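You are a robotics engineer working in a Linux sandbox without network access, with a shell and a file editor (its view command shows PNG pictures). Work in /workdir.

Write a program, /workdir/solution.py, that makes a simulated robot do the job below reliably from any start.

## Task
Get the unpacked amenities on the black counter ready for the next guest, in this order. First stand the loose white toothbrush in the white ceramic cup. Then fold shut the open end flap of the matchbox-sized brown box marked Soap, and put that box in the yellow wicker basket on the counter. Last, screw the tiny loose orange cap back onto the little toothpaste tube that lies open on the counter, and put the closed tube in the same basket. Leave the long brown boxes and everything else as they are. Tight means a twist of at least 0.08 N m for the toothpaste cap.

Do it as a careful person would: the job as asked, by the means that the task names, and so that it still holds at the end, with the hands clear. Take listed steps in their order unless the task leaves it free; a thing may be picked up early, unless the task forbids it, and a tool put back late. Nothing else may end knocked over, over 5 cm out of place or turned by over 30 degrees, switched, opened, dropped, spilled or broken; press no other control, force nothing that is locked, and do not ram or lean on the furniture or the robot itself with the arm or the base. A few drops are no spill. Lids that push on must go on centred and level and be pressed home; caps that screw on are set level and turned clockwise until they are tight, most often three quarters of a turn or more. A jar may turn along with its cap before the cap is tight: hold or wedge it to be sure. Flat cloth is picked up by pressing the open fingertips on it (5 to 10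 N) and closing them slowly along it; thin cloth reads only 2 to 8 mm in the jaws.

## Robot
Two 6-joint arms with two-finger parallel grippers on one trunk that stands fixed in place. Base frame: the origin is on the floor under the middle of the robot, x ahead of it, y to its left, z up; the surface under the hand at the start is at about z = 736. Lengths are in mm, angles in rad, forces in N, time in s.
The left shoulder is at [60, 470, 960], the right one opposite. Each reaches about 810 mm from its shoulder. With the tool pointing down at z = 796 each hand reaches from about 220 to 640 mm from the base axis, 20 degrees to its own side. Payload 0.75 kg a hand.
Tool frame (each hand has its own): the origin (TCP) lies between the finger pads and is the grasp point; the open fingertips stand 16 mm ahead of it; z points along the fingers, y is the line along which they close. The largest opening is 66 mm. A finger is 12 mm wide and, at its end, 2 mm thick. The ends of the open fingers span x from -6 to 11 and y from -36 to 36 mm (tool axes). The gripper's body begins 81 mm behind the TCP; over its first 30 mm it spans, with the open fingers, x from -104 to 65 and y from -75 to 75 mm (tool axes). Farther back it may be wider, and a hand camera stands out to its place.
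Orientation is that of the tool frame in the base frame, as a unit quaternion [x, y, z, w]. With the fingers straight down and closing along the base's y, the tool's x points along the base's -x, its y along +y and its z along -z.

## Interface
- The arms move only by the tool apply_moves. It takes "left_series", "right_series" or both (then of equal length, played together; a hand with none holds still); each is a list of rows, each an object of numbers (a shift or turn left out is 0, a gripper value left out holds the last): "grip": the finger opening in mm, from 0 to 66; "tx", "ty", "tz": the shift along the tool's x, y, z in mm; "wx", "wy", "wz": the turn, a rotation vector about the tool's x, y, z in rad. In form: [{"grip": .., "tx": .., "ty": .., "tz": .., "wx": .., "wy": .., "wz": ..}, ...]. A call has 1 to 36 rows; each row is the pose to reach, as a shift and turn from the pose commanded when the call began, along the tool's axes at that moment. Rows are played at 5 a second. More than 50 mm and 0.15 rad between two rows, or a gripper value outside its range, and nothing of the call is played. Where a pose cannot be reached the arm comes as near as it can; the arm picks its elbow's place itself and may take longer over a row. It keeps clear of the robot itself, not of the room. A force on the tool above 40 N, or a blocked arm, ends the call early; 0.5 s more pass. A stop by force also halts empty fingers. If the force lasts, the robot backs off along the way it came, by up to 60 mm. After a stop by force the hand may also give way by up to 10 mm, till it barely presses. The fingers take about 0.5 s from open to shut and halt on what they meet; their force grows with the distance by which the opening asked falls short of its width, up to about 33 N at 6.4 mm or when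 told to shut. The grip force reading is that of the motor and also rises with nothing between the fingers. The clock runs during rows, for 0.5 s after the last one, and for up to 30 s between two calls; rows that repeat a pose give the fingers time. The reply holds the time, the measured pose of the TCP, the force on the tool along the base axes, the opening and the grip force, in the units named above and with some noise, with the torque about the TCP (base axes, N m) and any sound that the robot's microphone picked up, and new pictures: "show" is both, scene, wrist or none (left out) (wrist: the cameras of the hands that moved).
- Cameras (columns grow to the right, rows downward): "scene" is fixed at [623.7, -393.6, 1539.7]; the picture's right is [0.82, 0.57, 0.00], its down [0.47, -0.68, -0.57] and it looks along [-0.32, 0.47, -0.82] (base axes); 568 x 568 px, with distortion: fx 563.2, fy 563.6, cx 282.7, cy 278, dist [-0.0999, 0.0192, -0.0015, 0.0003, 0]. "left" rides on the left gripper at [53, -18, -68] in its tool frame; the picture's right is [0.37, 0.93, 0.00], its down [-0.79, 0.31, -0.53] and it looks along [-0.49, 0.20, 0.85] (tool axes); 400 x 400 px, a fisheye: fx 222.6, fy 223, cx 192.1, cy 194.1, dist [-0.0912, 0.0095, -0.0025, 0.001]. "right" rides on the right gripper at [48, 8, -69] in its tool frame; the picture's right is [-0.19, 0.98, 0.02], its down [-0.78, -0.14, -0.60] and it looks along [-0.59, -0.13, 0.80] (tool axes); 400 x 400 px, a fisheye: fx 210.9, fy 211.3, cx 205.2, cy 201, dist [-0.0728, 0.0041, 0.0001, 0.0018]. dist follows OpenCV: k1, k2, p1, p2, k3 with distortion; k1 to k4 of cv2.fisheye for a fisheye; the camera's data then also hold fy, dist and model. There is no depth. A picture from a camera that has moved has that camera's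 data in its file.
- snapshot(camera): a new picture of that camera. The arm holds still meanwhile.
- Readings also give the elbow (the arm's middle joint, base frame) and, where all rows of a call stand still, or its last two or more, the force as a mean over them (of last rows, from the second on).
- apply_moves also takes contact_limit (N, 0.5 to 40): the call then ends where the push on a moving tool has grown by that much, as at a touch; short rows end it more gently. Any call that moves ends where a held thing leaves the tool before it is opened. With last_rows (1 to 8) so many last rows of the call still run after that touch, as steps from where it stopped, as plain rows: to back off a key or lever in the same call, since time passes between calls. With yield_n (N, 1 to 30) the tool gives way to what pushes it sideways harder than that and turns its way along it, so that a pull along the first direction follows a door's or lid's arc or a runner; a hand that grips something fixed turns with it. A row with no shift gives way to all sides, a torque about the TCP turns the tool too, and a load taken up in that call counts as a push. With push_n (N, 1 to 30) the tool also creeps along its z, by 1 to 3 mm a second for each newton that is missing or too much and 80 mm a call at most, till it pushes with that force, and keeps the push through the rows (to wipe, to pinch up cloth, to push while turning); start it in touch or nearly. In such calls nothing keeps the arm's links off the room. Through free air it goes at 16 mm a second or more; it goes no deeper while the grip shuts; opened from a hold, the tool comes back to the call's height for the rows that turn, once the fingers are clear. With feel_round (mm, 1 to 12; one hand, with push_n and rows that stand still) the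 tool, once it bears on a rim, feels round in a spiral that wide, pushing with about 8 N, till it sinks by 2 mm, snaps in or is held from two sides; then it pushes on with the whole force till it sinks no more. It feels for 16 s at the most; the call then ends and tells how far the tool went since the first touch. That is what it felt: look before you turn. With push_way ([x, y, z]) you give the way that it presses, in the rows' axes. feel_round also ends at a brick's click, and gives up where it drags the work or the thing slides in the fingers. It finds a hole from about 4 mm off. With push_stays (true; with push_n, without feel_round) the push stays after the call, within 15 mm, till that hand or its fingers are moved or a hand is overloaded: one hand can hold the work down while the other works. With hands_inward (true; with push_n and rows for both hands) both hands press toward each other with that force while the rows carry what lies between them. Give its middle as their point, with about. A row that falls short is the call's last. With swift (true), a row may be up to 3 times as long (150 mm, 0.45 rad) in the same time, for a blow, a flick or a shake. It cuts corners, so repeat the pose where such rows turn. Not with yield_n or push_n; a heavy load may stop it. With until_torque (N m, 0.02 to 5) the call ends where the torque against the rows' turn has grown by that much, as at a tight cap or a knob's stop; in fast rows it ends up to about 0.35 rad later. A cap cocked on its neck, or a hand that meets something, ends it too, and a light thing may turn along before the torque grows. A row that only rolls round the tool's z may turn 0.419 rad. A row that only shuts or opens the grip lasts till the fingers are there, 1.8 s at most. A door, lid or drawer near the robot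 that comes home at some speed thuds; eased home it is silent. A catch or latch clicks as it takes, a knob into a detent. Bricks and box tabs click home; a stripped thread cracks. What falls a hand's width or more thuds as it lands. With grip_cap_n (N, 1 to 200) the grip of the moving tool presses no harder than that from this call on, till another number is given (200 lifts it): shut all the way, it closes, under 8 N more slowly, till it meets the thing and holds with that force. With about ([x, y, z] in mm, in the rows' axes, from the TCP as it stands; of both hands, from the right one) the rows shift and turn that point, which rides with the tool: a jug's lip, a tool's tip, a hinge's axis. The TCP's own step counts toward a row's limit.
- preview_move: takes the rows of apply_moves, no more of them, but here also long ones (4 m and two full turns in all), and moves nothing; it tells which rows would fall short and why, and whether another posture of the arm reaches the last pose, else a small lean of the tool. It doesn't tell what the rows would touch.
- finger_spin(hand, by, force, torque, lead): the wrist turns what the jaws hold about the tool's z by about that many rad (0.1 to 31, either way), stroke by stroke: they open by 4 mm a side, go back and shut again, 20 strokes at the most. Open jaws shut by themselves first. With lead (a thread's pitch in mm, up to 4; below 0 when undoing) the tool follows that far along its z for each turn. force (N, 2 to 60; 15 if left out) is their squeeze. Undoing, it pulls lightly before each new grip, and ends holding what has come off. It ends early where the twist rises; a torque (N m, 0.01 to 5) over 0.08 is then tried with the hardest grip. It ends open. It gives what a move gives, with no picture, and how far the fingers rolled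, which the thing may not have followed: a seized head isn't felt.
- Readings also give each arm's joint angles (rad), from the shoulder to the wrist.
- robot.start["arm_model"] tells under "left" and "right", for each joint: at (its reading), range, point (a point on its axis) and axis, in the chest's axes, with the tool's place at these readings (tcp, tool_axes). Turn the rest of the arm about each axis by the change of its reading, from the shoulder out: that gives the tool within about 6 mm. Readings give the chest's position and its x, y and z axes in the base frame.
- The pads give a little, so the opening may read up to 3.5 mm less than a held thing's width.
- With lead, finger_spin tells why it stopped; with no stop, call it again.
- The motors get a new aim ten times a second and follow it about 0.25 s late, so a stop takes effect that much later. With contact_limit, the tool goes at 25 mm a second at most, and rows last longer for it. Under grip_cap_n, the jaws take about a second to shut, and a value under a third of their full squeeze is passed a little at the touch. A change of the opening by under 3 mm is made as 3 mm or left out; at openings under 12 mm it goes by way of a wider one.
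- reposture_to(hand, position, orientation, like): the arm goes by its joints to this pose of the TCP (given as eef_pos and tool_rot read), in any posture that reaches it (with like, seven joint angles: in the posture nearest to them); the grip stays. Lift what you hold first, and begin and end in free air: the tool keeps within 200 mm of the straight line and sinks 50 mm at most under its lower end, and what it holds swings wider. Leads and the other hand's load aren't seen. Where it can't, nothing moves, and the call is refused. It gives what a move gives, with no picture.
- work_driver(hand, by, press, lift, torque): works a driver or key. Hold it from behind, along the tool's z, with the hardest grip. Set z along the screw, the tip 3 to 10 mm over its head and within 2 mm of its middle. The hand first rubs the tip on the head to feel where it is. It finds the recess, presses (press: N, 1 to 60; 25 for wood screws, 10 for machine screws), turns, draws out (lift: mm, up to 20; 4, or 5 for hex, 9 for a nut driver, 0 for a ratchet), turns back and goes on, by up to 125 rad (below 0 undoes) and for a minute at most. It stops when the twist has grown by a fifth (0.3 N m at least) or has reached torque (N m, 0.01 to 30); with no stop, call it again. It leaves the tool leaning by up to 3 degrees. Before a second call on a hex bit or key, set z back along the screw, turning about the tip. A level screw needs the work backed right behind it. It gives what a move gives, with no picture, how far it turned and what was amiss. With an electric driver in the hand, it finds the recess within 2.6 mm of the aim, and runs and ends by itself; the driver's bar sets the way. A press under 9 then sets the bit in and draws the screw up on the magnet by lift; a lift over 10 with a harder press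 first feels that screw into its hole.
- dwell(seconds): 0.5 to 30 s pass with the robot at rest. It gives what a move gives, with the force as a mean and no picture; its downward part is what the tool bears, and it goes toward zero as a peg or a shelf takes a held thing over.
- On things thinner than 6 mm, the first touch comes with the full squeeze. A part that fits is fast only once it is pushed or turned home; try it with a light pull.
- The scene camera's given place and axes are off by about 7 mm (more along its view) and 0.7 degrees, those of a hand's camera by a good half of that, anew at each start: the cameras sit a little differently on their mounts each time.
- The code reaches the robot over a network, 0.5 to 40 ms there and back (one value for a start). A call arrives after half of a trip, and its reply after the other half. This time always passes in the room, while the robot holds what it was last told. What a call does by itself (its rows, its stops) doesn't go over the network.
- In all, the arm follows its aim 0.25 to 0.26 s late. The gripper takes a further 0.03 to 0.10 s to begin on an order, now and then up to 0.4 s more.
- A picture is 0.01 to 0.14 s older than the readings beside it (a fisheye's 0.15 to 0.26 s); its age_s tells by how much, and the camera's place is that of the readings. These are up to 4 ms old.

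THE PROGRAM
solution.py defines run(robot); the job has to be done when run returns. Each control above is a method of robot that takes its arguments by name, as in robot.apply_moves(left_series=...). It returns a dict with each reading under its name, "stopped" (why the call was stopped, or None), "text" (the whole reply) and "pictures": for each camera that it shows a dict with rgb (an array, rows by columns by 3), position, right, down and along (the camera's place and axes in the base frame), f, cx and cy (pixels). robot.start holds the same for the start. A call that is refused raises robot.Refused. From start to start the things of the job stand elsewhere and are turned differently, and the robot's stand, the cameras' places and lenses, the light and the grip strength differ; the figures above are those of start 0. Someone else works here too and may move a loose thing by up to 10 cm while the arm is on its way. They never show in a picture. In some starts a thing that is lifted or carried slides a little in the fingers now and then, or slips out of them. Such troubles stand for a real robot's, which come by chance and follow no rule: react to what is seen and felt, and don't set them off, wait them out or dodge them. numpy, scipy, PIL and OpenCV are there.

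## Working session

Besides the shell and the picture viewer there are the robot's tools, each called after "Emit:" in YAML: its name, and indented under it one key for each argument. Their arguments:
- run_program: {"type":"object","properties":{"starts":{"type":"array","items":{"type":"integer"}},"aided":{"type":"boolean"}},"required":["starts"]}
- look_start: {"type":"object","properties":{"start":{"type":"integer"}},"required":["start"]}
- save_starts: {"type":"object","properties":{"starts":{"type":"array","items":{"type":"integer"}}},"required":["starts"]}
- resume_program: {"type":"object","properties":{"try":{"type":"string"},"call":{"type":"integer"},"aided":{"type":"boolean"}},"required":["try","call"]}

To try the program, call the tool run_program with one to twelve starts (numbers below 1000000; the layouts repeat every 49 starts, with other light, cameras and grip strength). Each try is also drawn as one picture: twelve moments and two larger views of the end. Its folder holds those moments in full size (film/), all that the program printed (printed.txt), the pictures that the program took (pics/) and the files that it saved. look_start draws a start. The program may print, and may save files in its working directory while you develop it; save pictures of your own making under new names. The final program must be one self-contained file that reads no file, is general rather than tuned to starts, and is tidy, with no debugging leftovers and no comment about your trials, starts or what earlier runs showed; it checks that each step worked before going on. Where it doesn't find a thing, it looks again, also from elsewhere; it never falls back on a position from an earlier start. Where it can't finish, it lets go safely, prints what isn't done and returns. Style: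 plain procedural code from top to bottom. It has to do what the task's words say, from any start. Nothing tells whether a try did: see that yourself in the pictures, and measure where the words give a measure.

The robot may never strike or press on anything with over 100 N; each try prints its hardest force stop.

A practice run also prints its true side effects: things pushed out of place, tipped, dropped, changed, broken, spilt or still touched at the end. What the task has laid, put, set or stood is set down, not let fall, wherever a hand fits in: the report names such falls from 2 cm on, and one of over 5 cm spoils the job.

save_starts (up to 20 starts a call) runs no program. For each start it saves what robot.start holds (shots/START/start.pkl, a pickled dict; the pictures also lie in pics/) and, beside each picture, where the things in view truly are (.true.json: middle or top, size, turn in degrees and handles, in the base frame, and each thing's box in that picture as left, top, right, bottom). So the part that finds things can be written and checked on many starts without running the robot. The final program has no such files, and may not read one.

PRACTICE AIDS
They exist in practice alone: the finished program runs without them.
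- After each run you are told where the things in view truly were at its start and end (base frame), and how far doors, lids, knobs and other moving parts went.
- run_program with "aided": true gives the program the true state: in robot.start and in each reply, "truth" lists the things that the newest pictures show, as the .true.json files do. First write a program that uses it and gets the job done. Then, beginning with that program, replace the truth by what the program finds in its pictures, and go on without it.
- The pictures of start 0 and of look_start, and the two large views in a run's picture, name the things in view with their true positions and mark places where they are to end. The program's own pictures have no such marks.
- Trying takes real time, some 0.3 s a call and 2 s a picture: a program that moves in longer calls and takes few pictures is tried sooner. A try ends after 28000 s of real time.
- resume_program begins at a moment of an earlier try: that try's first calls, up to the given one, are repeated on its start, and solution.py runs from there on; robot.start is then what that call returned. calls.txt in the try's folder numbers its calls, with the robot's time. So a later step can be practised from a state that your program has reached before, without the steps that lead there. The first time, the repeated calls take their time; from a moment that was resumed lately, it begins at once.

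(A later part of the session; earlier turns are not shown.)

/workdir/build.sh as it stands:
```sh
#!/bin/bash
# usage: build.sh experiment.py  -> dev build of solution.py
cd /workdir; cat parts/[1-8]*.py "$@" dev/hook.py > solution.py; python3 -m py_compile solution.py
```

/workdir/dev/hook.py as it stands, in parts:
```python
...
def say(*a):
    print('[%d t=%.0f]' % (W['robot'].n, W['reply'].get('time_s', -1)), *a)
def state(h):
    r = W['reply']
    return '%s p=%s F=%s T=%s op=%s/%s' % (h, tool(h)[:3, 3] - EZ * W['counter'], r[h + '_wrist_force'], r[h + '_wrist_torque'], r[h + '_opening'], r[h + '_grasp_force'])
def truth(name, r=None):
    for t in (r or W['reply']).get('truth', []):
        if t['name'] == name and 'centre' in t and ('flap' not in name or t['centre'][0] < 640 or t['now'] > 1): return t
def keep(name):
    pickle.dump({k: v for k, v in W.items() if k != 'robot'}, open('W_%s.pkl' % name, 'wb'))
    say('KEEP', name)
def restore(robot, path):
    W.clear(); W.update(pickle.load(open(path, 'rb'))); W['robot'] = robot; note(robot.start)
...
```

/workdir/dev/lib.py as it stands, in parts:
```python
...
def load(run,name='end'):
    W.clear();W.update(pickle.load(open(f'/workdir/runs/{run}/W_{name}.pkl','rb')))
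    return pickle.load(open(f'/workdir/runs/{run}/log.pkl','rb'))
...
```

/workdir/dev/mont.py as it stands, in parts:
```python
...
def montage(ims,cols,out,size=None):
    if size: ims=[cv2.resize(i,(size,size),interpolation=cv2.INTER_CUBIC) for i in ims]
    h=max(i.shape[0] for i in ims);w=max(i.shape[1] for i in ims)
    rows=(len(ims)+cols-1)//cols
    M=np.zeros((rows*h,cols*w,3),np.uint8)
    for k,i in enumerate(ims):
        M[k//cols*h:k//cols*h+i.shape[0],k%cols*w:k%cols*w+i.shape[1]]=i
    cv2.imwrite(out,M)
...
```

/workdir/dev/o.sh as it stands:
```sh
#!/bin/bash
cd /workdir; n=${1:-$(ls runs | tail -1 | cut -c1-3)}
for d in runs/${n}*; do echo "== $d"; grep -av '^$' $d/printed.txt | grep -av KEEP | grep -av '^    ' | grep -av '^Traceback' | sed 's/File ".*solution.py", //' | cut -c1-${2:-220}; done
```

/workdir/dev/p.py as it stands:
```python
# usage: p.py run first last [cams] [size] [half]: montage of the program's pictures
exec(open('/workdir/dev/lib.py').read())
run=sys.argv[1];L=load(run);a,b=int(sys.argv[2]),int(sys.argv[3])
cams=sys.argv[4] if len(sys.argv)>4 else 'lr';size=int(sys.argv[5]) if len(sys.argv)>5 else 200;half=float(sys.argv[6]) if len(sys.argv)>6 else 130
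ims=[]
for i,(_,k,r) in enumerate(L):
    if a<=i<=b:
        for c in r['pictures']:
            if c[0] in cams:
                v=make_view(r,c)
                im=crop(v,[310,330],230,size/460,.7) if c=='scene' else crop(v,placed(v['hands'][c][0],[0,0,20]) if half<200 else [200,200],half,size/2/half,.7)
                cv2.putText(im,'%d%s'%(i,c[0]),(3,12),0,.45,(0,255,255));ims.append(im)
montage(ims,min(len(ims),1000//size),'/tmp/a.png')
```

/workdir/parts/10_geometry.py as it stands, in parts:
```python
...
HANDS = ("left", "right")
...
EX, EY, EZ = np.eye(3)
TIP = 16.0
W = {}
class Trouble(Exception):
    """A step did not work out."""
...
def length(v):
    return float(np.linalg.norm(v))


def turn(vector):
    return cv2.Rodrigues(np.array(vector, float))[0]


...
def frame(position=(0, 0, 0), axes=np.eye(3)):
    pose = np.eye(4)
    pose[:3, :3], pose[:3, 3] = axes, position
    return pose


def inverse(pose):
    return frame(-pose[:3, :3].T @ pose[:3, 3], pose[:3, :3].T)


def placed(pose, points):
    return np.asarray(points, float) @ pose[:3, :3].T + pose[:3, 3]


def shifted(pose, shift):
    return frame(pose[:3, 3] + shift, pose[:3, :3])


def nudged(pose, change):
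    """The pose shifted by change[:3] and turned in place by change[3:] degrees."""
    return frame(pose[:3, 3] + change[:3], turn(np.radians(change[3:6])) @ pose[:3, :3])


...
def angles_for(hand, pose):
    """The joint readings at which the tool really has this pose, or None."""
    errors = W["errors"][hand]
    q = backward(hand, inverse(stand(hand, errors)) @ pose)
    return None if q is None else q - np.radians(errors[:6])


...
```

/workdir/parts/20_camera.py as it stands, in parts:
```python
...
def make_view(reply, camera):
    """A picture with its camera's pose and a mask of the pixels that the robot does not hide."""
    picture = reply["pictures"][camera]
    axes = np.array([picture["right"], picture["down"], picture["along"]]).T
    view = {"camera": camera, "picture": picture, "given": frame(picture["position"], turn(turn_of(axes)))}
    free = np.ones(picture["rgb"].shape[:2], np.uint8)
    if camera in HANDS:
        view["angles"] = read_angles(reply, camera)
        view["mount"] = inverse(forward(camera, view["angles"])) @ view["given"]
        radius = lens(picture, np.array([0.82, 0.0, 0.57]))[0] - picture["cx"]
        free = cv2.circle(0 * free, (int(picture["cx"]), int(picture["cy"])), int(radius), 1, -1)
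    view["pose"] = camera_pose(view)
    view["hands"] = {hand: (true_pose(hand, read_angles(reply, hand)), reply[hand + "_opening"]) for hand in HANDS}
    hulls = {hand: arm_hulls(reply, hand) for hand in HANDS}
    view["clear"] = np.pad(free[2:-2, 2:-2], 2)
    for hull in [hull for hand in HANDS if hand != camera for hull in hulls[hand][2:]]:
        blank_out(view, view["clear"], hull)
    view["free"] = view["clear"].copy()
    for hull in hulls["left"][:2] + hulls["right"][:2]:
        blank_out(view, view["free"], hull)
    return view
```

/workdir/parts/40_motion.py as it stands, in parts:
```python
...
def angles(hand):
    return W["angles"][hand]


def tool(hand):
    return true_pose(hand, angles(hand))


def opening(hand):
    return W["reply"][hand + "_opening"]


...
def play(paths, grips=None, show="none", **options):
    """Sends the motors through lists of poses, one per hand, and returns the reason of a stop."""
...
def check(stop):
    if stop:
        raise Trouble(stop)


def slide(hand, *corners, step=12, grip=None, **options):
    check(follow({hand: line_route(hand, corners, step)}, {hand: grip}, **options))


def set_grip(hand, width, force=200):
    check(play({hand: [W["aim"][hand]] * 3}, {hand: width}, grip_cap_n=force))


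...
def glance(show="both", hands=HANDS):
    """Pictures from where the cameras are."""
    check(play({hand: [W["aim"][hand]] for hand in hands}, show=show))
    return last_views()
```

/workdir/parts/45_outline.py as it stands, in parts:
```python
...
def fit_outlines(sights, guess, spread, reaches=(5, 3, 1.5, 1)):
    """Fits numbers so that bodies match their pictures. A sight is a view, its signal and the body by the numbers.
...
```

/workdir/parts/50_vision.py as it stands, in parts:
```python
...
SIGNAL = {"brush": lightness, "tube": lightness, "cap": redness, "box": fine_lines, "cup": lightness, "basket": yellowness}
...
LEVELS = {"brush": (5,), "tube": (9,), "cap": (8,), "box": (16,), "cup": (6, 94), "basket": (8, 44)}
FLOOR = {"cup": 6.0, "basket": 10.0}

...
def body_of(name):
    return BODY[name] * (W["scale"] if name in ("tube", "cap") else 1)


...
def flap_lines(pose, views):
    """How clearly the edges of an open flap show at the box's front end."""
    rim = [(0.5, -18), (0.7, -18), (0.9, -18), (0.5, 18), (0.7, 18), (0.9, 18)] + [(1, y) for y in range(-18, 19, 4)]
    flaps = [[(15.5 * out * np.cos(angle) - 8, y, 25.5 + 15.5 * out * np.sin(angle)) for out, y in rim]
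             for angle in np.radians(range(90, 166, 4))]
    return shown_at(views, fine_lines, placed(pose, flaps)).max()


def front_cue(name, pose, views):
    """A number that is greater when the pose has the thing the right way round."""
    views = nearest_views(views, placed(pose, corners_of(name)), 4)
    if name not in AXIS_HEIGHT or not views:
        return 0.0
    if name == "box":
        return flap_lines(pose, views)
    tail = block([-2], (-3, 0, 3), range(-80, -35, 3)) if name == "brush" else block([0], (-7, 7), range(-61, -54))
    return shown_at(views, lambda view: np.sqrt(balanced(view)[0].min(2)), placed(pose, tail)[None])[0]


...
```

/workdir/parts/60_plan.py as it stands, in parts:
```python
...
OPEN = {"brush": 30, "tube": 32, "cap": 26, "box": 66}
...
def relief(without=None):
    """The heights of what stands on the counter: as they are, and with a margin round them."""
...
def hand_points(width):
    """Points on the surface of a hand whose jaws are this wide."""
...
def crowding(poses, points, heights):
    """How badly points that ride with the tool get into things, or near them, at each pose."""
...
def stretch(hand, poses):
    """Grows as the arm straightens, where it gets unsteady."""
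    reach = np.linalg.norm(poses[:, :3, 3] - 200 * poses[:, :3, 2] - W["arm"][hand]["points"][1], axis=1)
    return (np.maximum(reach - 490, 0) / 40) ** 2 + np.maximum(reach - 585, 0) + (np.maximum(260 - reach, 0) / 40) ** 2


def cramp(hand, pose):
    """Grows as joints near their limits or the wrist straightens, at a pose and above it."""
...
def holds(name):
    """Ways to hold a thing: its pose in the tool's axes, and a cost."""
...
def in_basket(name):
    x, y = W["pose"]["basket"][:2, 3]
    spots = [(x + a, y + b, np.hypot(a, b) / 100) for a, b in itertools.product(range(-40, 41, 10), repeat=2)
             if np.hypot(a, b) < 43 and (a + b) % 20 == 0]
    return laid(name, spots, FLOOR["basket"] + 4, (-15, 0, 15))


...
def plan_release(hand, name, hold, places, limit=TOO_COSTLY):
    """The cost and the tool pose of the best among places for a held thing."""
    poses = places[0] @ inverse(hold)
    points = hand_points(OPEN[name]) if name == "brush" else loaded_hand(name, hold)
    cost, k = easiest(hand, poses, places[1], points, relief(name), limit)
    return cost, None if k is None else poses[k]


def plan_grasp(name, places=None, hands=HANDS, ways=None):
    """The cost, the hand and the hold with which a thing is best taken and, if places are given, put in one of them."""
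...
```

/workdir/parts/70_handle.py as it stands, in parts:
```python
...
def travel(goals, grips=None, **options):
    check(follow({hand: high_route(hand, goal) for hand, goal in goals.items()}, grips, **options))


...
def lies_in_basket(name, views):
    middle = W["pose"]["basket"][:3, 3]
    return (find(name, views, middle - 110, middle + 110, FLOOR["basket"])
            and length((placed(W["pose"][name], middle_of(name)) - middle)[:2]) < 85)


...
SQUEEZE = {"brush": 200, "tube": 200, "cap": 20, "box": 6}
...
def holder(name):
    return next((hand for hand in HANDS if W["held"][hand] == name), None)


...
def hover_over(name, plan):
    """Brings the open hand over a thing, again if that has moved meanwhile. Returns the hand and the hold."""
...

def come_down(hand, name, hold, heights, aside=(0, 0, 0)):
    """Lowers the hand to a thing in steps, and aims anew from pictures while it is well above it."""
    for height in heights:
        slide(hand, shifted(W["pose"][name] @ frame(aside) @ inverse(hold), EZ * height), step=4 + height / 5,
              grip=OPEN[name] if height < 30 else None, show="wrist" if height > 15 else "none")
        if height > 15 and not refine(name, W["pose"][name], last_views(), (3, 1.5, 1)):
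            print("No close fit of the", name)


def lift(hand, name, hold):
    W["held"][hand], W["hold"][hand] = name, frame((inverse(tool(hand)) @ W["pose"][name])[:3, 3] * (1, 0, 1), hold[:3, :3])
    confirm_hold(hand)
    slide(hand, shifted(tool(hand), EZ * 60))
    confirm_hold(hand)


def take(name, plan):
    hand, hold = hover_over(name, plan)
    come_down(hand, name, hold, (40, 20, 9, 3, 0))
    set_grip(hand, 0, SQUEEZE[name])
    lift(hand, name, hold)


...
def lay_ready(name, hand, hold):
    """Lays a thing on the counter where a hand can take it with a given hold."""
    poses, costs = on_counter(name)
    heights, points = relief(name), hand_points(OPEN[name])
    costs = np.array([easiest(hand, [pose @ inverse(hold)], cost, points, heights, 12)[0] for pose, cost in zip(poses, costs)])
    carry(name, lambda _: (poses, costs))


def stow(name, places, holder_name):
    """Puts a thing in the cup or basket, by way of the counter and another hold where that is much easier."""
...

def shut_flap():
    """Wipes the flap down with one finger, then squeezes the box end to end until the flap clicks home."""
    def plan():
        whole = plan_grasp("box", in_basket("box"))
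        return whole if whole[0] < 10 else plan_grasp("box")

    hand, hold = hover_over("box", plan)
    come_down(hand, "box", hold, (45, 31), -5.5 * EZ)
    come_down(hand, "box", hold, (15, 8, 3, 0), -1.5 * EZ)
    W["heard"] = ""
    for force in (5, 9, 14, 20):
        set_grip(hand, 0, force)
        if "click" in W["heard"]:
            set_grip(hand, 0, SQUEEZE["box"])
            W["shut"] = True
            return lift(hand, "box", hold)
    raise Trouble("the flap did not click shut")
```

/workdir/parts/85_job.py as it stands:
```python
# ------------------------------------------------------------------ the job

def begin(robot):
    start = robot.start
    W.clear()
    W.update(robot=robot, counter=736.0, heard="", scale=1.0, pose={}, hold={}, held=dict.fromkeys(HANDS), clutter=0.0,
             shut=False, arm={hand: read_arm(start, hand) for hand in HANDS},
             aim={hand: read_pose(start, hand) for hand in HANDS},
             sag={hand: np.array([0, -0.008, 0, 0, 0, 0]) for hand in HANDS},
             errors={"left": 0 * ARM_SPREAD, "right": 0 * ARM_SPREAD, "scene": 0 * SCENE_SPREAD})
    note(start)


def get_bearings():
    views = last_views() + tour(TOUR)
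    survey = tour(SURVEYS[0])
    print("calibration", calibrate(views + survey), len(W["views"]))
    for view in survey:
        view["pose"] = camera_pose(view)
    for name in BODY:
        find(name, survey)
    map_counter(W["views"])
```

View /tmp/a.png

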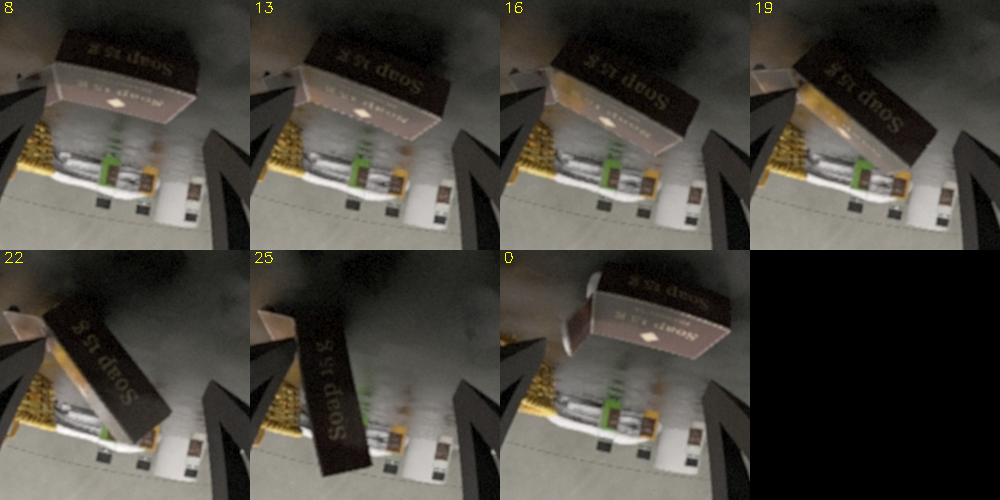

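```bash
cd /workdir
python3 - <<'EOF'
s=open('parts/70_handle.py').read()
s=s[:s.index('def shut_flap')]+'''def fold_flap():
    """Wipes the flap down with one finger, while the other stays just over the box so that it cannot tip."""
    width = 46
    hand, hold = hover_over("box", lambda: plan_grasp("box"))
    come_down(hand, "box", hold, (50, 38))
    poses = []
    for out, above, guard in ((0.5, 21, 16), (0.5, 16, 9), (2.5, 12, 4), (6, 6, 2), (8, 1, 1.5), (7, -5, 1.5), (3.5, -10, 1.5)):
        wiper = frame((-8 - above, 0, 25.5 + out), turn(EY * np.arcsin((guard - above) / width)))
        poses.append(W["pose"]["box"] @ wiper @ frame((-5, 0, -width / 2)) @ inverse(hold))
    for pose in poses:
        slide(hand, pose, step=3, grip=width, rest=2, show="wrist")
        b, f = truth('soap box'), truth('right end flap')
        say(placed(inverse(W["pose"]["box"]) @ tool(hand), [[2.5, -23, 16], [2.5, 23, 16]]).ravel(), b and (b['centre'], b['yaw'], b['tilt']), f and f['now'])
    away = shifted(poses[-1], W["pose"]["box"][:3, 2] * 5)
    slide(hand, shifted(away, EZ * 3), shifted(away, EZ * 50), step=6)
    W["folded"] = True


def latch_flap():
    """Squeezes the box end to end until the flap clicks home, and lifts it."""
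    def plan():
        whole = plan_grasp("box", in_basket("box"))
        return whole if whole[0] < 10 else plan_grasp("box")

    hand, hold = hover_over("box", plan)
    say(truth('right end flap'))
    come_down(hand, "box", hold, (40, 22, 9, 3, 0))
    W["heard"] = ""
    for force in (5, 9, 14, 20):
        set_grip(hand, 0, force)
        say(force, opening(hand))
        if "click" in W["heard"]:
            set_grip(hand, 0, SQUEEZE["box"])
            W["shut"] = True
            return lift(hand, "box", hold)
    raise Trouble("the flap did not click shut")


'''
s=s.replace("def come_down(hand, name, hold, heights, aside=(0, 0, 0)):","def come_down(hand, name, hold, heights):").replace(" @ frame(aside)","")
open('parts/70_handle.py','w').write(s)
s=open('parts/50_vision.py').read()
s=s.replace("        return flap_lines(pose, views)\n","        return pose[:3, 2] @ W[\"pose\"][name][:3, 2] if W[\"folded\"] else flap_lines(pose, views)\n")
open('parts/50_vision.py','w').write(s)
s=open('parts/85_job.py').read()
s=s.replace("shut=False,","folded=False, shut=False,")
open('parts/85_job.py','w').write(s)
EOF
cat > exp/e19.py <<'EOF'
def run(robot):
    restore(robot, '/workdir/runs/024_start%d/W_brush.pkl' % (1 if abs(robot.start['time_s'] - pickle.load(open('/workdir/runs/024_start1/W_brush.pkl', 'rb'))['reply']['time_s']) < 0.3 else 11)); W['folded'] = False
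    fold_flap(); latch_flap(); say(state(holder('box')))
    stow('box', in_basket, 'basket'); say(lies_in_basket('box', glance()), W['debug']); keep('box')
EOF
./build.sh exp/e19.py
```

```text
(no output)
```

Emit:
resume_program:
  try: "024_start1"
  call: 32
  aided: true

```text
start 1: the program ran to its end; ended at 174 s after 32 calls; force stops 0; side effects: none; picture: runs/026_start1/film.png
truly, at the start (base frame, mm): toothbrush middle [465.0, -210.0, 740.0], turned 110.0 degrees; toothbrush cup top [607.0, -216.0, 739.0], turned -106.0 degrees; right end flap middle [412.0, 103.0, 755.0], turned to 128.4 degrees (shut 0.0, open 165.0); soap box middle [409.0, 135.0, 741.0], turned -84.0 degrees; counter basket middle [589.0, 8.0, 768.0], turned -112.0 degrees; toothpaste tube middle [398.0, -69.0, 740.0], turned -3.0 degrees; toothpaste cap middle [354.0, -91.0, 739.0], turned -65.0 degrees; toothbrush cup middle [607.0, -216.0, 783.0], turned -106.0 degrees; left end flap middle [406.0, 160.0, 741.0], turned to -0.0 degrees (shut 0.0, open 165.0); left end flap middle [695.0, -172.0, 739.0], turned to -0.0 degrees (shut 0.0, open 165.0)
truly, at the end (base frame, mm): toothbrush middle [615.0, -203.0, 819.0], turned 59.0 degrees; toothbrush cup top [607.0, -216.0, 739.0], turned -106.0 degrees; right end flap middle [577.0, -16.0, 748.0], turned to -0.0 degrees (shut 0.0, open 165.0); soap box middle [589.0, 6.0, 748.0], turned -120.0 degrees; counter basket middle [589.0, 8.0, 768.0], turned -112.0 degrees; toothpaste tube middle [398.0, -69.0, 740.0], turned -3.0 degrees; toothpaste cap middle [354.0, -91.0, 739.0], turned -65.0 degrees; toothbrush cup middle [607.0, -216.0, 783.0], turned -106.0 degrees; top drawer middle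 [434.0, -319.0, 593.0], slid to 0.0 (shut 0.0, open 380.0); small steel bin middle [609.0, -485.0, 825.0], turned -93.0 degrees; shampoo bottle cap middle [677.0, 184.0, 801.0], turned -137.0 degrees; body wash bottle cap middle [686.0, 247.0, 801.0], turned -37.0 degrees
truly, parts that move: right end flap turns from 0 (shut) to 165 (open) degrees: 128.4 at the start, -0 to 128.4 on the way, -0 at the end; left end flap turns from 0 (shut) to 165 (open) degrees: -0 at the start, -0 to -0 on the way, -0 at the end; left end flap turns from 0 (shut) to 165 (open) degrees: -0 at the start, -0 to -0 on the way, -0 at the end; left end flap turns from 0 (shut) to 165 (open) degrees: -0 at the start, -0 to -0 on the way, -0 at the end; right end flap turns from 0 (shut) to 165 (open) degrees: 128.4 at the start, 128.4 to 128.4 on the way, 128.4 at the end; right end flap turns from 0 (shut) to 165 (open) degrees: -0 at the start, -0 to -0 on the way, -0 at the end; spray bottle trigger turns from 0 (shut) to 20 (open) degrees: -0 at the start, -0 to -0 on the way, -0 at the end; left end flap turns from 0 (shut) to 165 (open) degrees: -0 at the start, -0 to -0 on the way, -0 at the end
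```

Emit:
resume_program:
  try: "024_start11"
  call: 32
  aided: true

```text
start 11: the program ran to its end; ended at 203 s after 46 calls; force stops 0; side effects: none; picture: runs/027_start11/film.png
truly, at the start (base frame, mm): toothbrush middle [381.0, -254.0, 739.0], turned 4.0 degrees; toothbrush cup top [604.0, -304.0, 739.0], turned -77.0 degrees; right end flap middle [396.0, 30.0, 756.0], turned to 147.4 degrees (shut 0.0, open 165.0); soap box middle [404.0, 59.0, 741.0], turned -105.0 degrees; counter basket middle [557.0, -76.0, 768.0], turned -97.0 degrees; toothpaste tube middle [397.0, -141.0, 740.0], turned -3.0 degrees; toothbrush cup middle [604.0, -304.0, 783.0], turned -77.0 degrees; soap bar middle [404.0, 59.0, 740.0], turned -105.0 degrees; left end flap middle [411.0, 84.0, 740.0], turned to -0.0 degrees (shut 0.0, open 165.0); toothpaste cap middle [360.0, -160.0, 739.0], turned -128.0 degrees; small steel bin middle [646.0, -544.0, 817.0], turned -124.0 degrees; comb box middle [688.0, -325.0, 739.0], turned 84.0 degrees; left end flap middle [699.0, -230.0, 738.0], turned to -0.0 degrees (shut 0.0, open 165.0); travel dental kit box middle [759.0, -334.0, 743.0], turned -93.0 degrees
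truly, at the end (base frame, mm): toothbrush middle [618.0, -309.0, 819.0], turned -13.0 degrees; toothbrush cup top [604.0, -304.0, 739.0], turned -77.0 degrees; soap box middle [556.0, -96.0, 748.0], turned -30.0 degrees; counter basket middle [557.0, -76.0, 768.0], turned -97.0 degrees; toothpaste tube middle [397.0, -141.0, 740.0], turned -3.0 degrees; toothpaste cap middle [360.0, -160.0, 739.0], turned -128.0 degrees; toothbrush cup middle [604.0, -304.0, 783.0], turned -77.0 degrees; lotion bottle cap middle [664.0, 242.0, 801.0], turned -36.0 degrees; small lotion bottle middle [664.0, 242.0, 769.0], turned -36.0 degrees; shampoo bottle cap middle [664.0, 119.0, 801.0], turned -80.0 degrees
truly, parts that move: right end flap turns from 0 (shut) to 165 (open) degrees: 147.4 at the start, -0 to 147.4 on the way, -0 at the end; left end flap turns from 0 (shut) to 165 (open) degrees: -0 at the start, -0 to -0 on the way, -0 at the end; left end flap turns from 0 (shut) to 165 (open) degrees: -0 at the start, -0 to -0 on the way, -0 at the end; left end flap turns from 0 (shut) to 165 (open) degrees: -0 at the start, -0 to -0 on the way, -0 at the end; right end flap turns from 0 (shut) to 165 (open) degrees: 147.4 at the start, 147.4 to 147.4 on the way, 147.4 at the end; right end flap turns from 0 (shut) to 165 (open) degrees: -0 at the start, -0 to -0 on the way, -0 at the end; spray bottle trigger turns from 0 (shut) to 20 (open) degrees: -0 at the start, -0 to -0 on the way, -0 at the end; right cabinet door turns from 0 (shut) to 100 (open) degrees: 0 at the start, 0 to 0 on the way, 0 at the end
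```

```bash
cd /workdir && dev/o.sh 026; dev/o.sh 027
```

```text
== runs/026_start1
[5 t=115] [-24.73  -0.95  26.24 -19.98  -0.95 -19.52] ([409.0, 135.0, 741.0], -84.0, 0) 128.4
[6 t=116] [-23.35  -0.34  25.47 -16.21  -0.38 -19.97] ([409.0, 135.0, 741.0], -84.0, 0) 128.4
[7 t=118] [-22.93   0.24  29.21 -14.89   0.27 -16.08] ([409.0, 135.0, 741.0], -84.0, 0) 128.4
[8 t=119] [-14.76   1.28  31.34 -10.62   1.15 -14.48] ([409.0, 135.0, 741.0], -84.0, 0) 128.4
[9 t=121] [ -9.96   1.09  34.43 -10.33   0.95 -11.57] ([409.0, 134.0, 743.0], -84.0, 3) 103.4
[10 t=122] [ -3.22   0.18  32.62  -9.56   0.14 -12.94] ([408.0, 135.0, 741.0], -85.0, 0) 53.1
[11 t=123] [  2.59   0.31  29.11  -9.14   0.51 -15.37] ([408.0, 138.0, 741.0], -85.0, 0) 27.4
[15 t=136] {'name': 'right end flap', 'centre': [411.0, 109.0, 742.0], 'handles': [[411.0, 107.0, 739.0]], 'moves': 'turns', 'axis': [-1.0, -0.09, 0.0], 'pivot': [410.0, 113.0, 749.0], 'now': 27.4, 'shut_open': [0.0, 165
  [21] {'heard': 'click'}
[21 t=148] 5 52.4
[23 t=152] left p=[405.21 137.51  74.01] F=[-0.4, 0.3, -9.3] T=[-0.12, -0.02, 0.0] op=52.4/7.2
[32 t=174] True [0.73 0.42]
== runs/027_start11
[5 t=117] [-24.57  -0.18  24.52 -20.06  -0.33 -21.26] ([404.0, 59.0, 741.0], -105.0, 0) 147.4
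[6 t=118] [-23.43   0.65  25.48 -16.45   0.48 -19.99] ([404.0, 59.0, 741.0], -105.0, 0) 147.4
[7 t=119] [-24.88   2.91  27.85 -16.87   2.75 -17.45] ([404.0, 59.0, 741.0], -105.0, 0) 147.4
[8 t=121] [-20.05   2.56  34.19 -15.6    2.96 -11.59] ([404.0, 59.0, 741.0], -105.0, 0) 129.6
[9 t=122] [-12.03   1.41  33.8  -12.51   1.48 -12.19] ([404.0, 59.0, 741.0], -106.0, 0) 94.7
[10 t=124] [ -4.75   0.44  32.66 -11.16   0.34 -12.9 ] ([404.0, 60.0, 741.0], -106.0, 0) 47.6
[11 t=125] [ -0.08   1.24  29.91 -11.52   1.24 -14.65] ([406.0, 63.0, 741.0], -107.0, 0) 33.4
[14 t=131] {'name': 'right end flap', 'centre': [397.0, 34.0, 742.0], 'handles': [[396.0, 32.0, 739.0]], 'moves': 'turns', 'axis': [-0.96, 0.3, 0.0], 'pivot': [398.0, 39.0, 749.0], 'now': 33.4, 'shut_open': [0.0, 165.0]}
  [20] {'heard': 'click'}
[20 t=143] 5 52.6
[22 t=146] left p=[414.24  65.58  77.63] F=[2.6, -4.5, -9.6] T=[-0.37, -0.18, -0.11] op=52.6/7.2
[46 t=202] True [0.71 0.42]
```

```bash
cd /workdir && python3 - <<'EOF'
s=open('parts/70_handle.py').read()
a=s.index('    for pose in poses:\n        slide(hand, pose, step=3');b=s.index('    away = shifted')
s=s[:a]+'''    for pose in poses:
        slide(hand, pose, step=3, grip=width, rest=3)
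'''+s[b:]
s=s.replace("((0.5, 21, 16), (0.5, 16, 9), (2.5, 12, 4), (6, 6, 2),","((0.5, 20, 13), (2, 12, 4), (5.5, 6, 2),")
s=s.replace("    say(truth('right end flap'))\n","").replace("        say(force, opening(hand))\n","")
open('parts/70_handle.py','w').write(s)
s=open('parts/50_vision.py').read()
s=s.replace('"basket": 10.0}','"basket": 8.0}')
open('parts/50_vision.py','w').write(s)
EOF
cat > parts/80_screw.py <<'EOF'
# --------------------------------------------------------- closing the tube

ROLL_LIMIT = 2.85


def rolled(pose, angle):
    return pose @ frame(axes=turn(EZ * angle))


def neck():
    """The pose of the held tube's neck, in the right hand's reckoning."""
    return shifted(tool("left") @ W["hold"]["left"], -W["between"])


def cap_on_neck():
    """Where the cap's mouth is, in the neck's axes."""
    return (inverse(neck()) @ tool("right") @ W["hold"]["right"])[:3, 3]


def facing(tube, gap, roll=None):
    """The right hand's pose with the cap's mouth a gap before the neck: at a roll angle, or with its camera on top."""
    pose = tube @ frame(EZ * gap, np.diag([-1.0, 1.0, -1.0]))
    q = angles_for("right", pose @ frame(-EZ * TIP))
    if roll is not None and q is not None:
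        pose = rolled(pose, roll - q[5])
    return pose @ frame(-W["hold"]["right"][:3, 3])


def meeting_place():
    """A pose for the tube, neck raised toward the right hand, at which both hands have room."""
    poses = np.array([frame((x, y, W["counter"] + height), turn(EZ * yaw) @ turn(EY * tilt)) for x, y, height, yaw, tilt in
                      itertools.product((350, 320, 290), (25, 0), (120, 150, 180), np.radians((-90, -80)), np.radians((55, 62)))])
    heights, points = relief(), hand_points(OPEN["cap"])
    rights = poses @ frame(EZ * 20, np.diag([-1.0, 1.0, -1.0]))
    costs = (np.max([crowding(rolled(rights, roll), points, heights) for roll in np.arange(0, 6.2, 0.4)], 0)
             + stretch("right", rights) + [cramp("right", pose) for pose in rights] + (poses[:, 2, 3] - W["counter"]) / 100)
    _, goal = plan_release("left", "tube", W["hold"]["left"], (poses, costs))
    if goal is None:
        raise Trouble("the hands have no room to meet")
    return goal @ W["hold"]["left"]


def measure_pair(views, spread, reaches):
    """Fits how the tube and the cap sit in the fingers, and the offset between the two hands' reckonings."""
    def holds_by(x):
        return {"left": W["hold"]["left"] @ nudged(frame(-23 * EZ), np.append(x[:5], 0)) @ frame(23 * EZ),
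                "right": nudged(W["hold"]["right"], np.array([*x[5:8], 0, x[8], 0]))}

    def sight(view, hand):
        name, across = W["held"][hand], (hand == "right") - (view["camera"] == "right")
        return view, SIGNAL[name](view), lambda x: placed(
            shifted(view["hands"][hand][0] @ holds_by(x)[hand], (W["between"] + x[9:]) * across), body_of(name))

    spread = spread * np.array([1, 0.5, 2, 2, 4, 2, 0.3, 2, 2, 2, 2, 2])
    x, support = fit_outlines([sight(view, hand) for view in views for hand in HANDS], np.zeros(12), spread, reaches)
    print('  fit', x.round(1), np.round(support[-4:], 2))
    W["hold"], W["between"] = holds_by(x), W["between"] + x[9:]
    return x, support


def take_tube():
    """The left hand takes the tube with its neck toward the hand's camera."""
    def plan():
        return plan_grasp("tube", None, ["left"], ways)

    ways = [(hold, cost) for hold, cost in holds("tube") if hold[0, 2] > 0 and hold[2, 2] > 0.3]
    if plan()[0] > 5:
        lay_ready("tube", "left", ways[-1][0])
    take("tube", plan)


def roll_to(angle):
    start = W["aim"]["right"]
    by = angle - angles("right")[5]
    check(play({"right": [rolled(start, part) for part in np.linspace(0, by, int(abs(by) / 0.25) + 2)[1:]]}))


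EOF
cat > exp/e20.py <<'EOF'
def rep(k):
    r = W['reply']; n = neck()[:3, 2]
    a, b = truth('toothpaste tube'), truth('toothpaste cap')
    say(k, cap_on_neck().round(1), 'q7 %.2f' % angles('right')[5], 'F %.1f' % (n @ r['right_wrist_force']), 'T %.2f' % (n @ r['right_wrist_torque']), r['left_opening'], r['right_opening'], a and b and 'd=%.1f tilt %d %d' % (length(np.subtract(a['centre'], b['centre'])) - a['size'][2] / 2 - b['size'][2] / 2, a['tilt'], b['tilt']))
def run(robot):
    begin(robot); get_bearings(); keep('cal'); W['between'] = np.zeros(3)
    stow('brush', in_cup, 'cup'); W['B'] = glance()
    fold_flap(); latch_flap()
    stow('box', in_basket, 'basket'); say(lies_in_basket('box', glance()), W['debug']); keep('box')
    take_tube()
    travel({'left': shifted(meeting_place() @ inverse(W['hold']['left']), EY * 140)})
    take('cap', lambda: plan_grasp('cap', None, ['right']))
    N = meeting_place(); print(N[:3, 3], N[:3, 2])
    travel({'right': facing(N, 60)})
    slide('left', N @ inverse(W['hold']['left']))
    keep('held')
    W['X'] = X = {}; V = []
    for k, (gap, roll) in enumerate(((25, None), (16, -1.9), (11, -0.3), (7, None))):
        slide('right', facing(neck(), gap, angles('right')[5]), step=5)
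        roll_to(angles_for('right', facing(neck(), gap, roll))[5])
        V += glance('wrist'); X['l%d' % k], X['r%d' % k] = V[-2:]
        measure_pair(V, 2 if k == 0 else 1, (6, 4, 2, 1) if k == 0 else (2, 1)); rep(gap)
    keep('near')
    for gap in (4, 1.5):
        slide('right', facing(neck(), gap), step=3); rep(gap)
    slide('right', facing(neck(), -5), step=2, free=False); X['in'], X['inr'] = glance('wrist'); rep('in')
    roll_to(-ROLL_LIMIT); X['back'], = glance('wrist', ['left']); rep('back')
    roll_to(ROLL_LIMIT); X['fwd'], = glance('wrist', ['left']); rep('fwd')
EOF
sed -i 's/    view\["clear"\] = np.pad(free\[2:-2, 2:-2\], 2)/    view["framed"] = np.pad(free[2:-2, 2:-2], 2)\n    view["clear"] = view["framed"].copy()/' parts/20_camera.py
sed -i 's/        return view, SIGNAL\[name\](view), lambda x: placed($/        return dict(view, clear=view["framed"]), SIGNAL[name](view), lambda x: placed(/' parts/80_screw.py
./build.sh exp/e20.py
```

```text
(no output)
```

Emit:
run_program:
  starts: [3,4,6,14]
  aided: true

```text
start 3: the program ran to its end; ended at 281 s after 121 calls; force stops 0; side effects: toothpaste is still touched; toothpaste/cap is still touched; picture: runs/028_start3/film.png
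truly, at the start (base frame, mm): toothbrush middle [451.0, -185.0, 735.0], turned 15.0 degrees; toothbrush cup top [624.0, -279.0, 735.0], turned -79.0 degrees; right end flap middle [385.0, 44.0, 752.0], turned to 143.4 degrees (shut 0.0, open 165.0); soap box middle [394.0, 74.0, 737.0], turned -107.0 degrees; counter basket middle [572.0, -6.0, 764.0], turned -11.0 degrees; toothpaste tube middle [405.0, -120.0, 735.0], turned -1.0 degrees; toothpaste cap middle [366.0, -148.0, 734.0], turned -115.0 degrees; left end flap middle [401.0, 98.0, 736.0], turned to -0.0 degrees (shut 0.0, open 165.0); toothbrush cup middle [624.0, -279.0, 779.0], turned -79.0 degrees; shampoo bottle cap middle [671.0, 139.0, 797.0], turned -146.0 degrees; lotion bottle cap middle [652.0, 282.0, 797.0], turned -54.0 degrees; body wash bottle cap middle [683.0, 217.0, 797.0], turned -125.0 degrees; small shampoo bottle middle [671.0, 139.0, 765.0], turned -146.0 degrees
truly, at the end (base frame, mm): toothbrush middle [640.0, -283.0, 815.0], turned -13.0 degrees; toothbrush cup top [624.0, -279.0, 735.0], turned -79.0 degrees; soap box middle [549.0, -2.0, 744.0], turned -119.0 degrees; counter basket middle [572.0, -6.0, 764.0], turned -11.0 degrees; toothpaste tube middle [348.0, 59.0, 830.0], turned 1.0 degrees; toothpaste cap middle [349.0, 29.0, 849.0], turned 8.0 degrees; left end flap middle [562.0, 20.0, 743.0], turned to -0.0 degrees (shut 0.0, open 165.0); shampoo bottle cap middle [671.0, 139.0, 797.0], turned -146.0 degrees; small shampoo bottle middle [671.0, 139.0, 765.0], turned -146.0 degrees; body wash bottle cap middle [683.0, 217.0, 797.0], turned -125.0 degrees; small body wash bottle middle [683.0, 217.0, 765.0], turned -125.0 degrees; lotion bottle cap middle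 [652.0, 282.0, 797.0], turned -54.0 degrees; small lotion bottle middle [652.0, 282.0, 765.0], turned -54.0 degrees; toothbrush cup middle [624.0, -279.0, 779.0], turned -79.0 degrees; left end flap middle [690.0, -208.0, 734.0], turned to -0.0 degrees (shut 0.0, open 165.0)
truly, parts that move: right end flap turns from 0 (shut) to 165 (open) degrees: 143.4 at the start, -0 to 143.4 on the way, -0 at the end; left end flap turns from 0 (shut) to 165 (open) degrees: -0 at the start, -0 to -0 on the way, -0 at the end; left end flap turns from 0 (shut) to 165 (open) degrees: -0 at the start, -0 to -0 on the way, -0 at the end; left end flap turns from 0 (shut) to 165 (open) degrees: -0 at the start, -0 to -0 on the way, -0 at the end; right end flap turns from 0 (shut) to 165 (open) degrees: 143.4 at the start, 143.4 to 143.4 on the way, 143.4 at the end; right end flap turns from 0 (shut) to 165 (open) degrees: -0 at the start, -0 to -0 on the way, -0 at the end; spray bottle trigger turns from 0 (shut) to 20 (open) degrees: -0 at the start, -0 to -0 on the way, -0 at the end; left end flap turns from 0 (shut) to 165 (open) degrees: -0 at the start, -0 to -0 on the way, -0 at the end

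start 4: the program ran to its end; ended at 274 s after 115 calls; force stops 0; side effects: toothpaste is still touched; picture: runs/028_start4/film.png
truly, at the start (base frame, mm): toothbrush middle [344.0, -160.0, 734.0], turned 14.0 degrees; right end flap middle [369.0, 75.0, 751.0], turned to 146.7 degrees (shut 0.0, open 165.0); soap box middle [367.0, 105.0, 736.0], turned -86.0 degrees; counter basket middle [571.0, -43.0, 763.0], turned -2.0 degrees; toothpaste tube middle [358.0, -98.0, 734.0], turned -2.0 degrees; toothpaste cap middle [318.0, -117.0, 733.0], turned -140.0 degrees; toothbrush cup middle [556.0, -242.0, 778.0], turned -100.0 degrees; shampoo bottle cap middle [626.0, 159.0, 796.0], turned -127.0 degrees; lotion bottle cap middle [628.0, 284.0, 796.0], turned -123.0 degrees; small shampoo bottle middle [626.0, 159.0, 764.0], turned -127.0 degrees; body wash bottle cap middle [654.0, 227.0, 796.0], turned -71.0 degrees
truly, at the end (base frame, mm): toothbrush middle [572.0, -242.0, 814.0], turned 7.0 degrees; toothbrush cup top [556.0, -242.0, 734.0], turned -100.0 degrees; right end flap middle [560.0, -69.0, 742.0], turned to -0.0 degrees (shut 0.0, open 165.0); soap box middle [553.0, -44.0, 743.0], turned -75.0 degrees; counter basket middle [571.0, -43.0, 763.0], turned -2.0 degrees; toothpaste tube middle [349.0, 57.0, 830.0], turned 0.0 degrees; toothpaste cap middle [349.0, 29.0, 847.0], turned 121.0 degrees; left end flap middle [547.0, -20.0, 742.0], turned to -0.0 degrees (shut 0.0, open 165.0); shampoo bottle cap middle [626.0, 159.0, 796.0], turned -127.0 degrees; small shampoo bottle middle [626.0, 159.0, 764.0], turned -127.0 degrees; toothbrush cup middle [556.0, -242.0, 778.0], turned -100.0 degrees; body wash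 bottle cap middle [654.0, 227.0, 796.0], turned -71.0 degrees; small body wash bottle middle [654.0, 227.0, 764.0], turned -71.0 degrees; lotion bottle cap middle [628.0, 284.0, 796.0], turned -123.0 degrees; small lotion bottle middle [628.0, 284.0, 764.0], turned -123.0 degrees; left end flap middle [642.0, -189.0, 733.0], turned to -0.0 degrees (shut 0.0, open 165.0)
truly, parts that move: right end flap turns from 0 (shut) to 165 (open) degrees: 146.7 at the start, -0 to 146.7 on the way, -0 at the end; right end flap turns from 0 (shut) to 165 (open) degrees: 146.7 at the start, 146.7 to 146.7 on the way, 146.7 at the end; left end flap turns from 0 (shut) to 165 (open) degrees: -0 at the start, -0 to -0 on the way, -0 at the end; right end flap turns from 0 (shut) to 165 (open) degrees: -0 at the start, -0 to -0 on the way, -0 at the end; left end flap turns from 0 (shut) to 165 (open) degrees: -0 at the start, -0 to -0 on the way, -0 at the end; left end flap turns from 0 (shut) to 165 (open) degrees: -0 at the start, -0 to -0 on the way, -0 at the end; spray bottle trigger turns from 0 (shut) to 20 (open) degrees: -0 at the start, -0 to -0 on the way, -0 at the end; left end flap turns from 0 (shut) to 165 (open) degrees: -0 at the start, -0 to -0 on the way, -0 at the end

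start 6: the program ran to its end; ended at 286 s after 119 calls; force stops 0; side effects: toothpaste is still touched; toothpaste/cap is still touched; picture: runs/028_start6/film.png
truly, at the start (base frame, mm): toothbrush middle [374.0, -133.0, 750.0], turned -148.0 degrees; toothbrush cup top [554.0, -174.0, 749.0], turned -97.0 degrees; right end flap middle [331.0, 138.0, 762.0], turned to 111.4 degrees (shut 0.0, open 165.0); soap box middle [334.0, 172.0, 751.0], turned -96.0 degrees; counter basket middle [499.0, 41.0, 778.0], turned -90.0 degrees; toothpaste tube middle [338.0, -33.0, 750.0], turned 1.0 degrees; left end flap middle [336.0, 197.0, 751.0], turned to -0.0 degrees (shut 0.0, open 165.0); toothpaste cap middle [309.0, -60.0, 749.0], turned -53.0 degrees; shampoo bottle cap middle [604.0, 229.0, 811.0], turned -85.0 degrees; toothbrush cup middle [554.0, -174.0, 793.0], turned -97.0 degrees; small shampoo bottle middle [604.0, 229.0, 779.0], turned -85.0 degrees; body wash bottle cap middle [610.0, 317.0, 811.0], turned -115.0 degrees; lotion bottle cap middle [600.0, 374.0, 811.0], turned -119.0 degrees; small body wash bottle middle [610.0, 317.0, 779.0], turned -115.0 degrees; small lotion bottle middle [600.0, 374.0, 779.0], turned -119.0 degrees
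truly, at the end (base frame, mm): toothbrush middle [570.0, -174.0, 830.0], turned 6.0 degrees; toothbrush cup top [554.0, -174.0, 749.0], turned -97.0 degrees; right end flap middle [474.0, 53.0, 758.0], turned to -0.0 degrees (shut 0.0, open 165.0); soap box middle [499.0, 59.0, 758.0], turned -167.0 degrees; counter basket middle [499.0, 41.0, 778.0], turned -90.0 degrees; toothpaste tube middle [349.0, 52.0, 845.0], turned 0.0 degrees; toothpaste cap middle [349.0, 24.0, 859.0], turned -145.0 degrees; left end flap middle [523.0, 64.0, 758.0], turned to -0.0 degrees (shut 0.0, open 165.0); toothbrush cup middle [554.0, -174.0, 793.0], turned -97.0 degrees; shampoo bottle cap middle [604.0, 229.0, 811.0], turned -85.0 degrees; small shampoo bottle middle [604.0, 229.0, 779.0], turned -85.0 degrees; left end flap middle [642.0, -114.0, 749.0], turned to -0.0 degrees (shut 0.0, open 165.0); body wash bottle cap middle [610.0, 317.0, 811.0], turned -115.0 degrees; small body wash bottle middle [610.0, 317.0, 779.0], turned -115.0 degrees; comb box middle [640.0, -210.0, 749.0], turned 89.0 degrees; right end flap middle [709.0, -112.0, 752.0], turned to -0.0 degrees (shut 0.0, open 165.0)
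truly, parts that move: right end flap turns from 0 (shut) to 165 (open) degrees: 111.4 at the start, -0 to 111.4 on the way, -0 at the end; left end flap turns from 0 (shut) to 165 (open) degrees: -0 at the start, -0 to -0 on the way, -0 at the end; left end flap turns from 0 (shut) to 165 (open) degrees: -0 at the start, -0 to -0 on the way, -0 at the end; left end flap turns from 0 (shut) to 165 (open) degrees: -0 at the start, -0 to -0 on the way, -0 at the end; right end flap turns from 0 (shut) to 165 (open) degrees: 111.4 at the start, 111.4 to 111.4 on the way, 111.4 at the end; right end flap turns from 0 (shut) to 165 (open) degrees: -0 at the start, -0 to -0 on the way, -0 at the end; spray bottle trigger turns from 0 (shut) to 20 (open) degrees: -0 at the start, -0 to -0 on the way, -0 at the end; left end flap turns from 0 (shut) to 165 (open) degrees: -0 at the start, -0 to -0 on the way, -0 at the end

start 14: the program ran to its end; ended at 245 s after 104 calls; force stops 0; side effects: toothpaste is still touched; toothpaste/cap is still touched; picture: runs/028_start14/film.png
truly, at the start (base frame, mm): toothbrush middle [460.0, -163.0, 747.0], turned -168.0 degrees; toothbrush cup top [608.0, -247.0, 747.0], turned -102.0 degrees; right end flap middle [377.0, 63.0, 763.0], turned to 136.3 degrees (shut 0.0, open 165.0); soap box middle [371.0, 95.0, 749.0], turned -79.0 degrees; counter basket middle [599.0, 33.0, 776.0], turned -7.0 degrees; toothpaste tube middle [387.0, -97.0, 748.0], turned 2.0 degrees; soap bar middle [371.0, 95.0, 748.0], turned -79.0 degrees; toothpaste cap middle [353.0, -115.0, 747.0], turned -87.0 degrees; shampoo bottle cap middle [631.0, 187.0, 809.0], turned -123.0 degrees; small shampoo bottle middle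 [631.0, 187.0, 777.0], turned -123.0 degrees; body wash bottle cap middle [636.0, 252.0, 809.0], turned -103.0 degrees; small body wash bottle middle [636.0, 252.0, 777.0], turned -103.0 degrees; lotion bottle cap middle [635.0, 327.0, 809.0], turned -84.0 degrees; small lotion bottle middle [635.0, 327.0, 777.0], turned -84.0 degrees; toothbrush cup middle [608.0, -247.0, 791.0], turned -102.0 degrees
truly, at the end (base frame, mm): toothbrush middle [624.0, -250.0, 827.0], turned -11.0 degrees; toothbrush cup top [608.0, -247.0, 747.0], turned -102.0 degrees; right end flap middle [559.0, 19.0, 755.0], turned to -0.0 degrees (shut 0.0, open 165.0); soap box middle [571.0, 41.0, 756.0], turned -120.0 degrees; counter basket middle [599.0, 33.0, 776.0], turned -7.0 degrees; toothpaste tube middle [351.0, 58.0, 839.0], turned 0.0 degrees; toothpaste cap middle [352.0, 25.0, 861.0], turned 12.0 degrees; left end flap middle [584.0, 63.0, 755.0], turned to -0.0 degrees (shut 0.0, open 165.0); shampoo bottle cap middle [631.0, 187.0, 809.0], turned -123.0 degrees; small shampoo bottle middle [631.0, 187.0, 777.0], turned -123.0 degrees; body wash bottle cap middle [636.0, 252.0, 809.0], turned -103.0 degrees; small body wash bottle middle [636.0, 252.0, 777.0], turned -103.0 degrees; toothbrush cup middle [608.0, -247.0, 791.0], turned -102.0 degrees; lotion bottle cap middle [635.0, 327.0, 809.0], turned -84.0 degrees; small lotion bottle middle [635.0, 327.0, 777.0], turned -84.0 degrees; left end flap middle [690.0, -167.0, 746.0], turned to -0.0 degrees (shut 0.0, open 165.0)
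truly, parts that move: right end flap turns from 0 (shut) to 165 (open) degrees: 136.3 at the start, -0 to 136.3 on the way, -0 at the end; left end flap turns from 0 (shut) to 165 (open) degrees: -0 at the start, -0 to -0 on the way, -0 at the end; right end flap turns from 0 (shut) to 165 (open) degrees: 136.3 at the start, 136.3 to 136.3 on the way, 136.3 at the end; right end flap turns from 0 (shut) to 165 (open) degrees: -0 at the start, -0 to -0 on the way, -0 at the end; middle drawer slides from 0 (shut) to 380 (open) mm: 0 at the start, 0 to 0 on the way, 0 at the end; spray bottle trigger turns from 0 (shut) to 20 (open) degrees: -0 at the start, -0 to -0 on the way, -0 at the end; right cabinet door turns from 0 (shut) to 100 (open) degrees: 0 at the start, 0 to 0 on the way, 0 at the end; right end flap turns from 0 (shut) to 165 (open) degrees: -0 at the start, -0 to -0 on the way, -0 at the end
```

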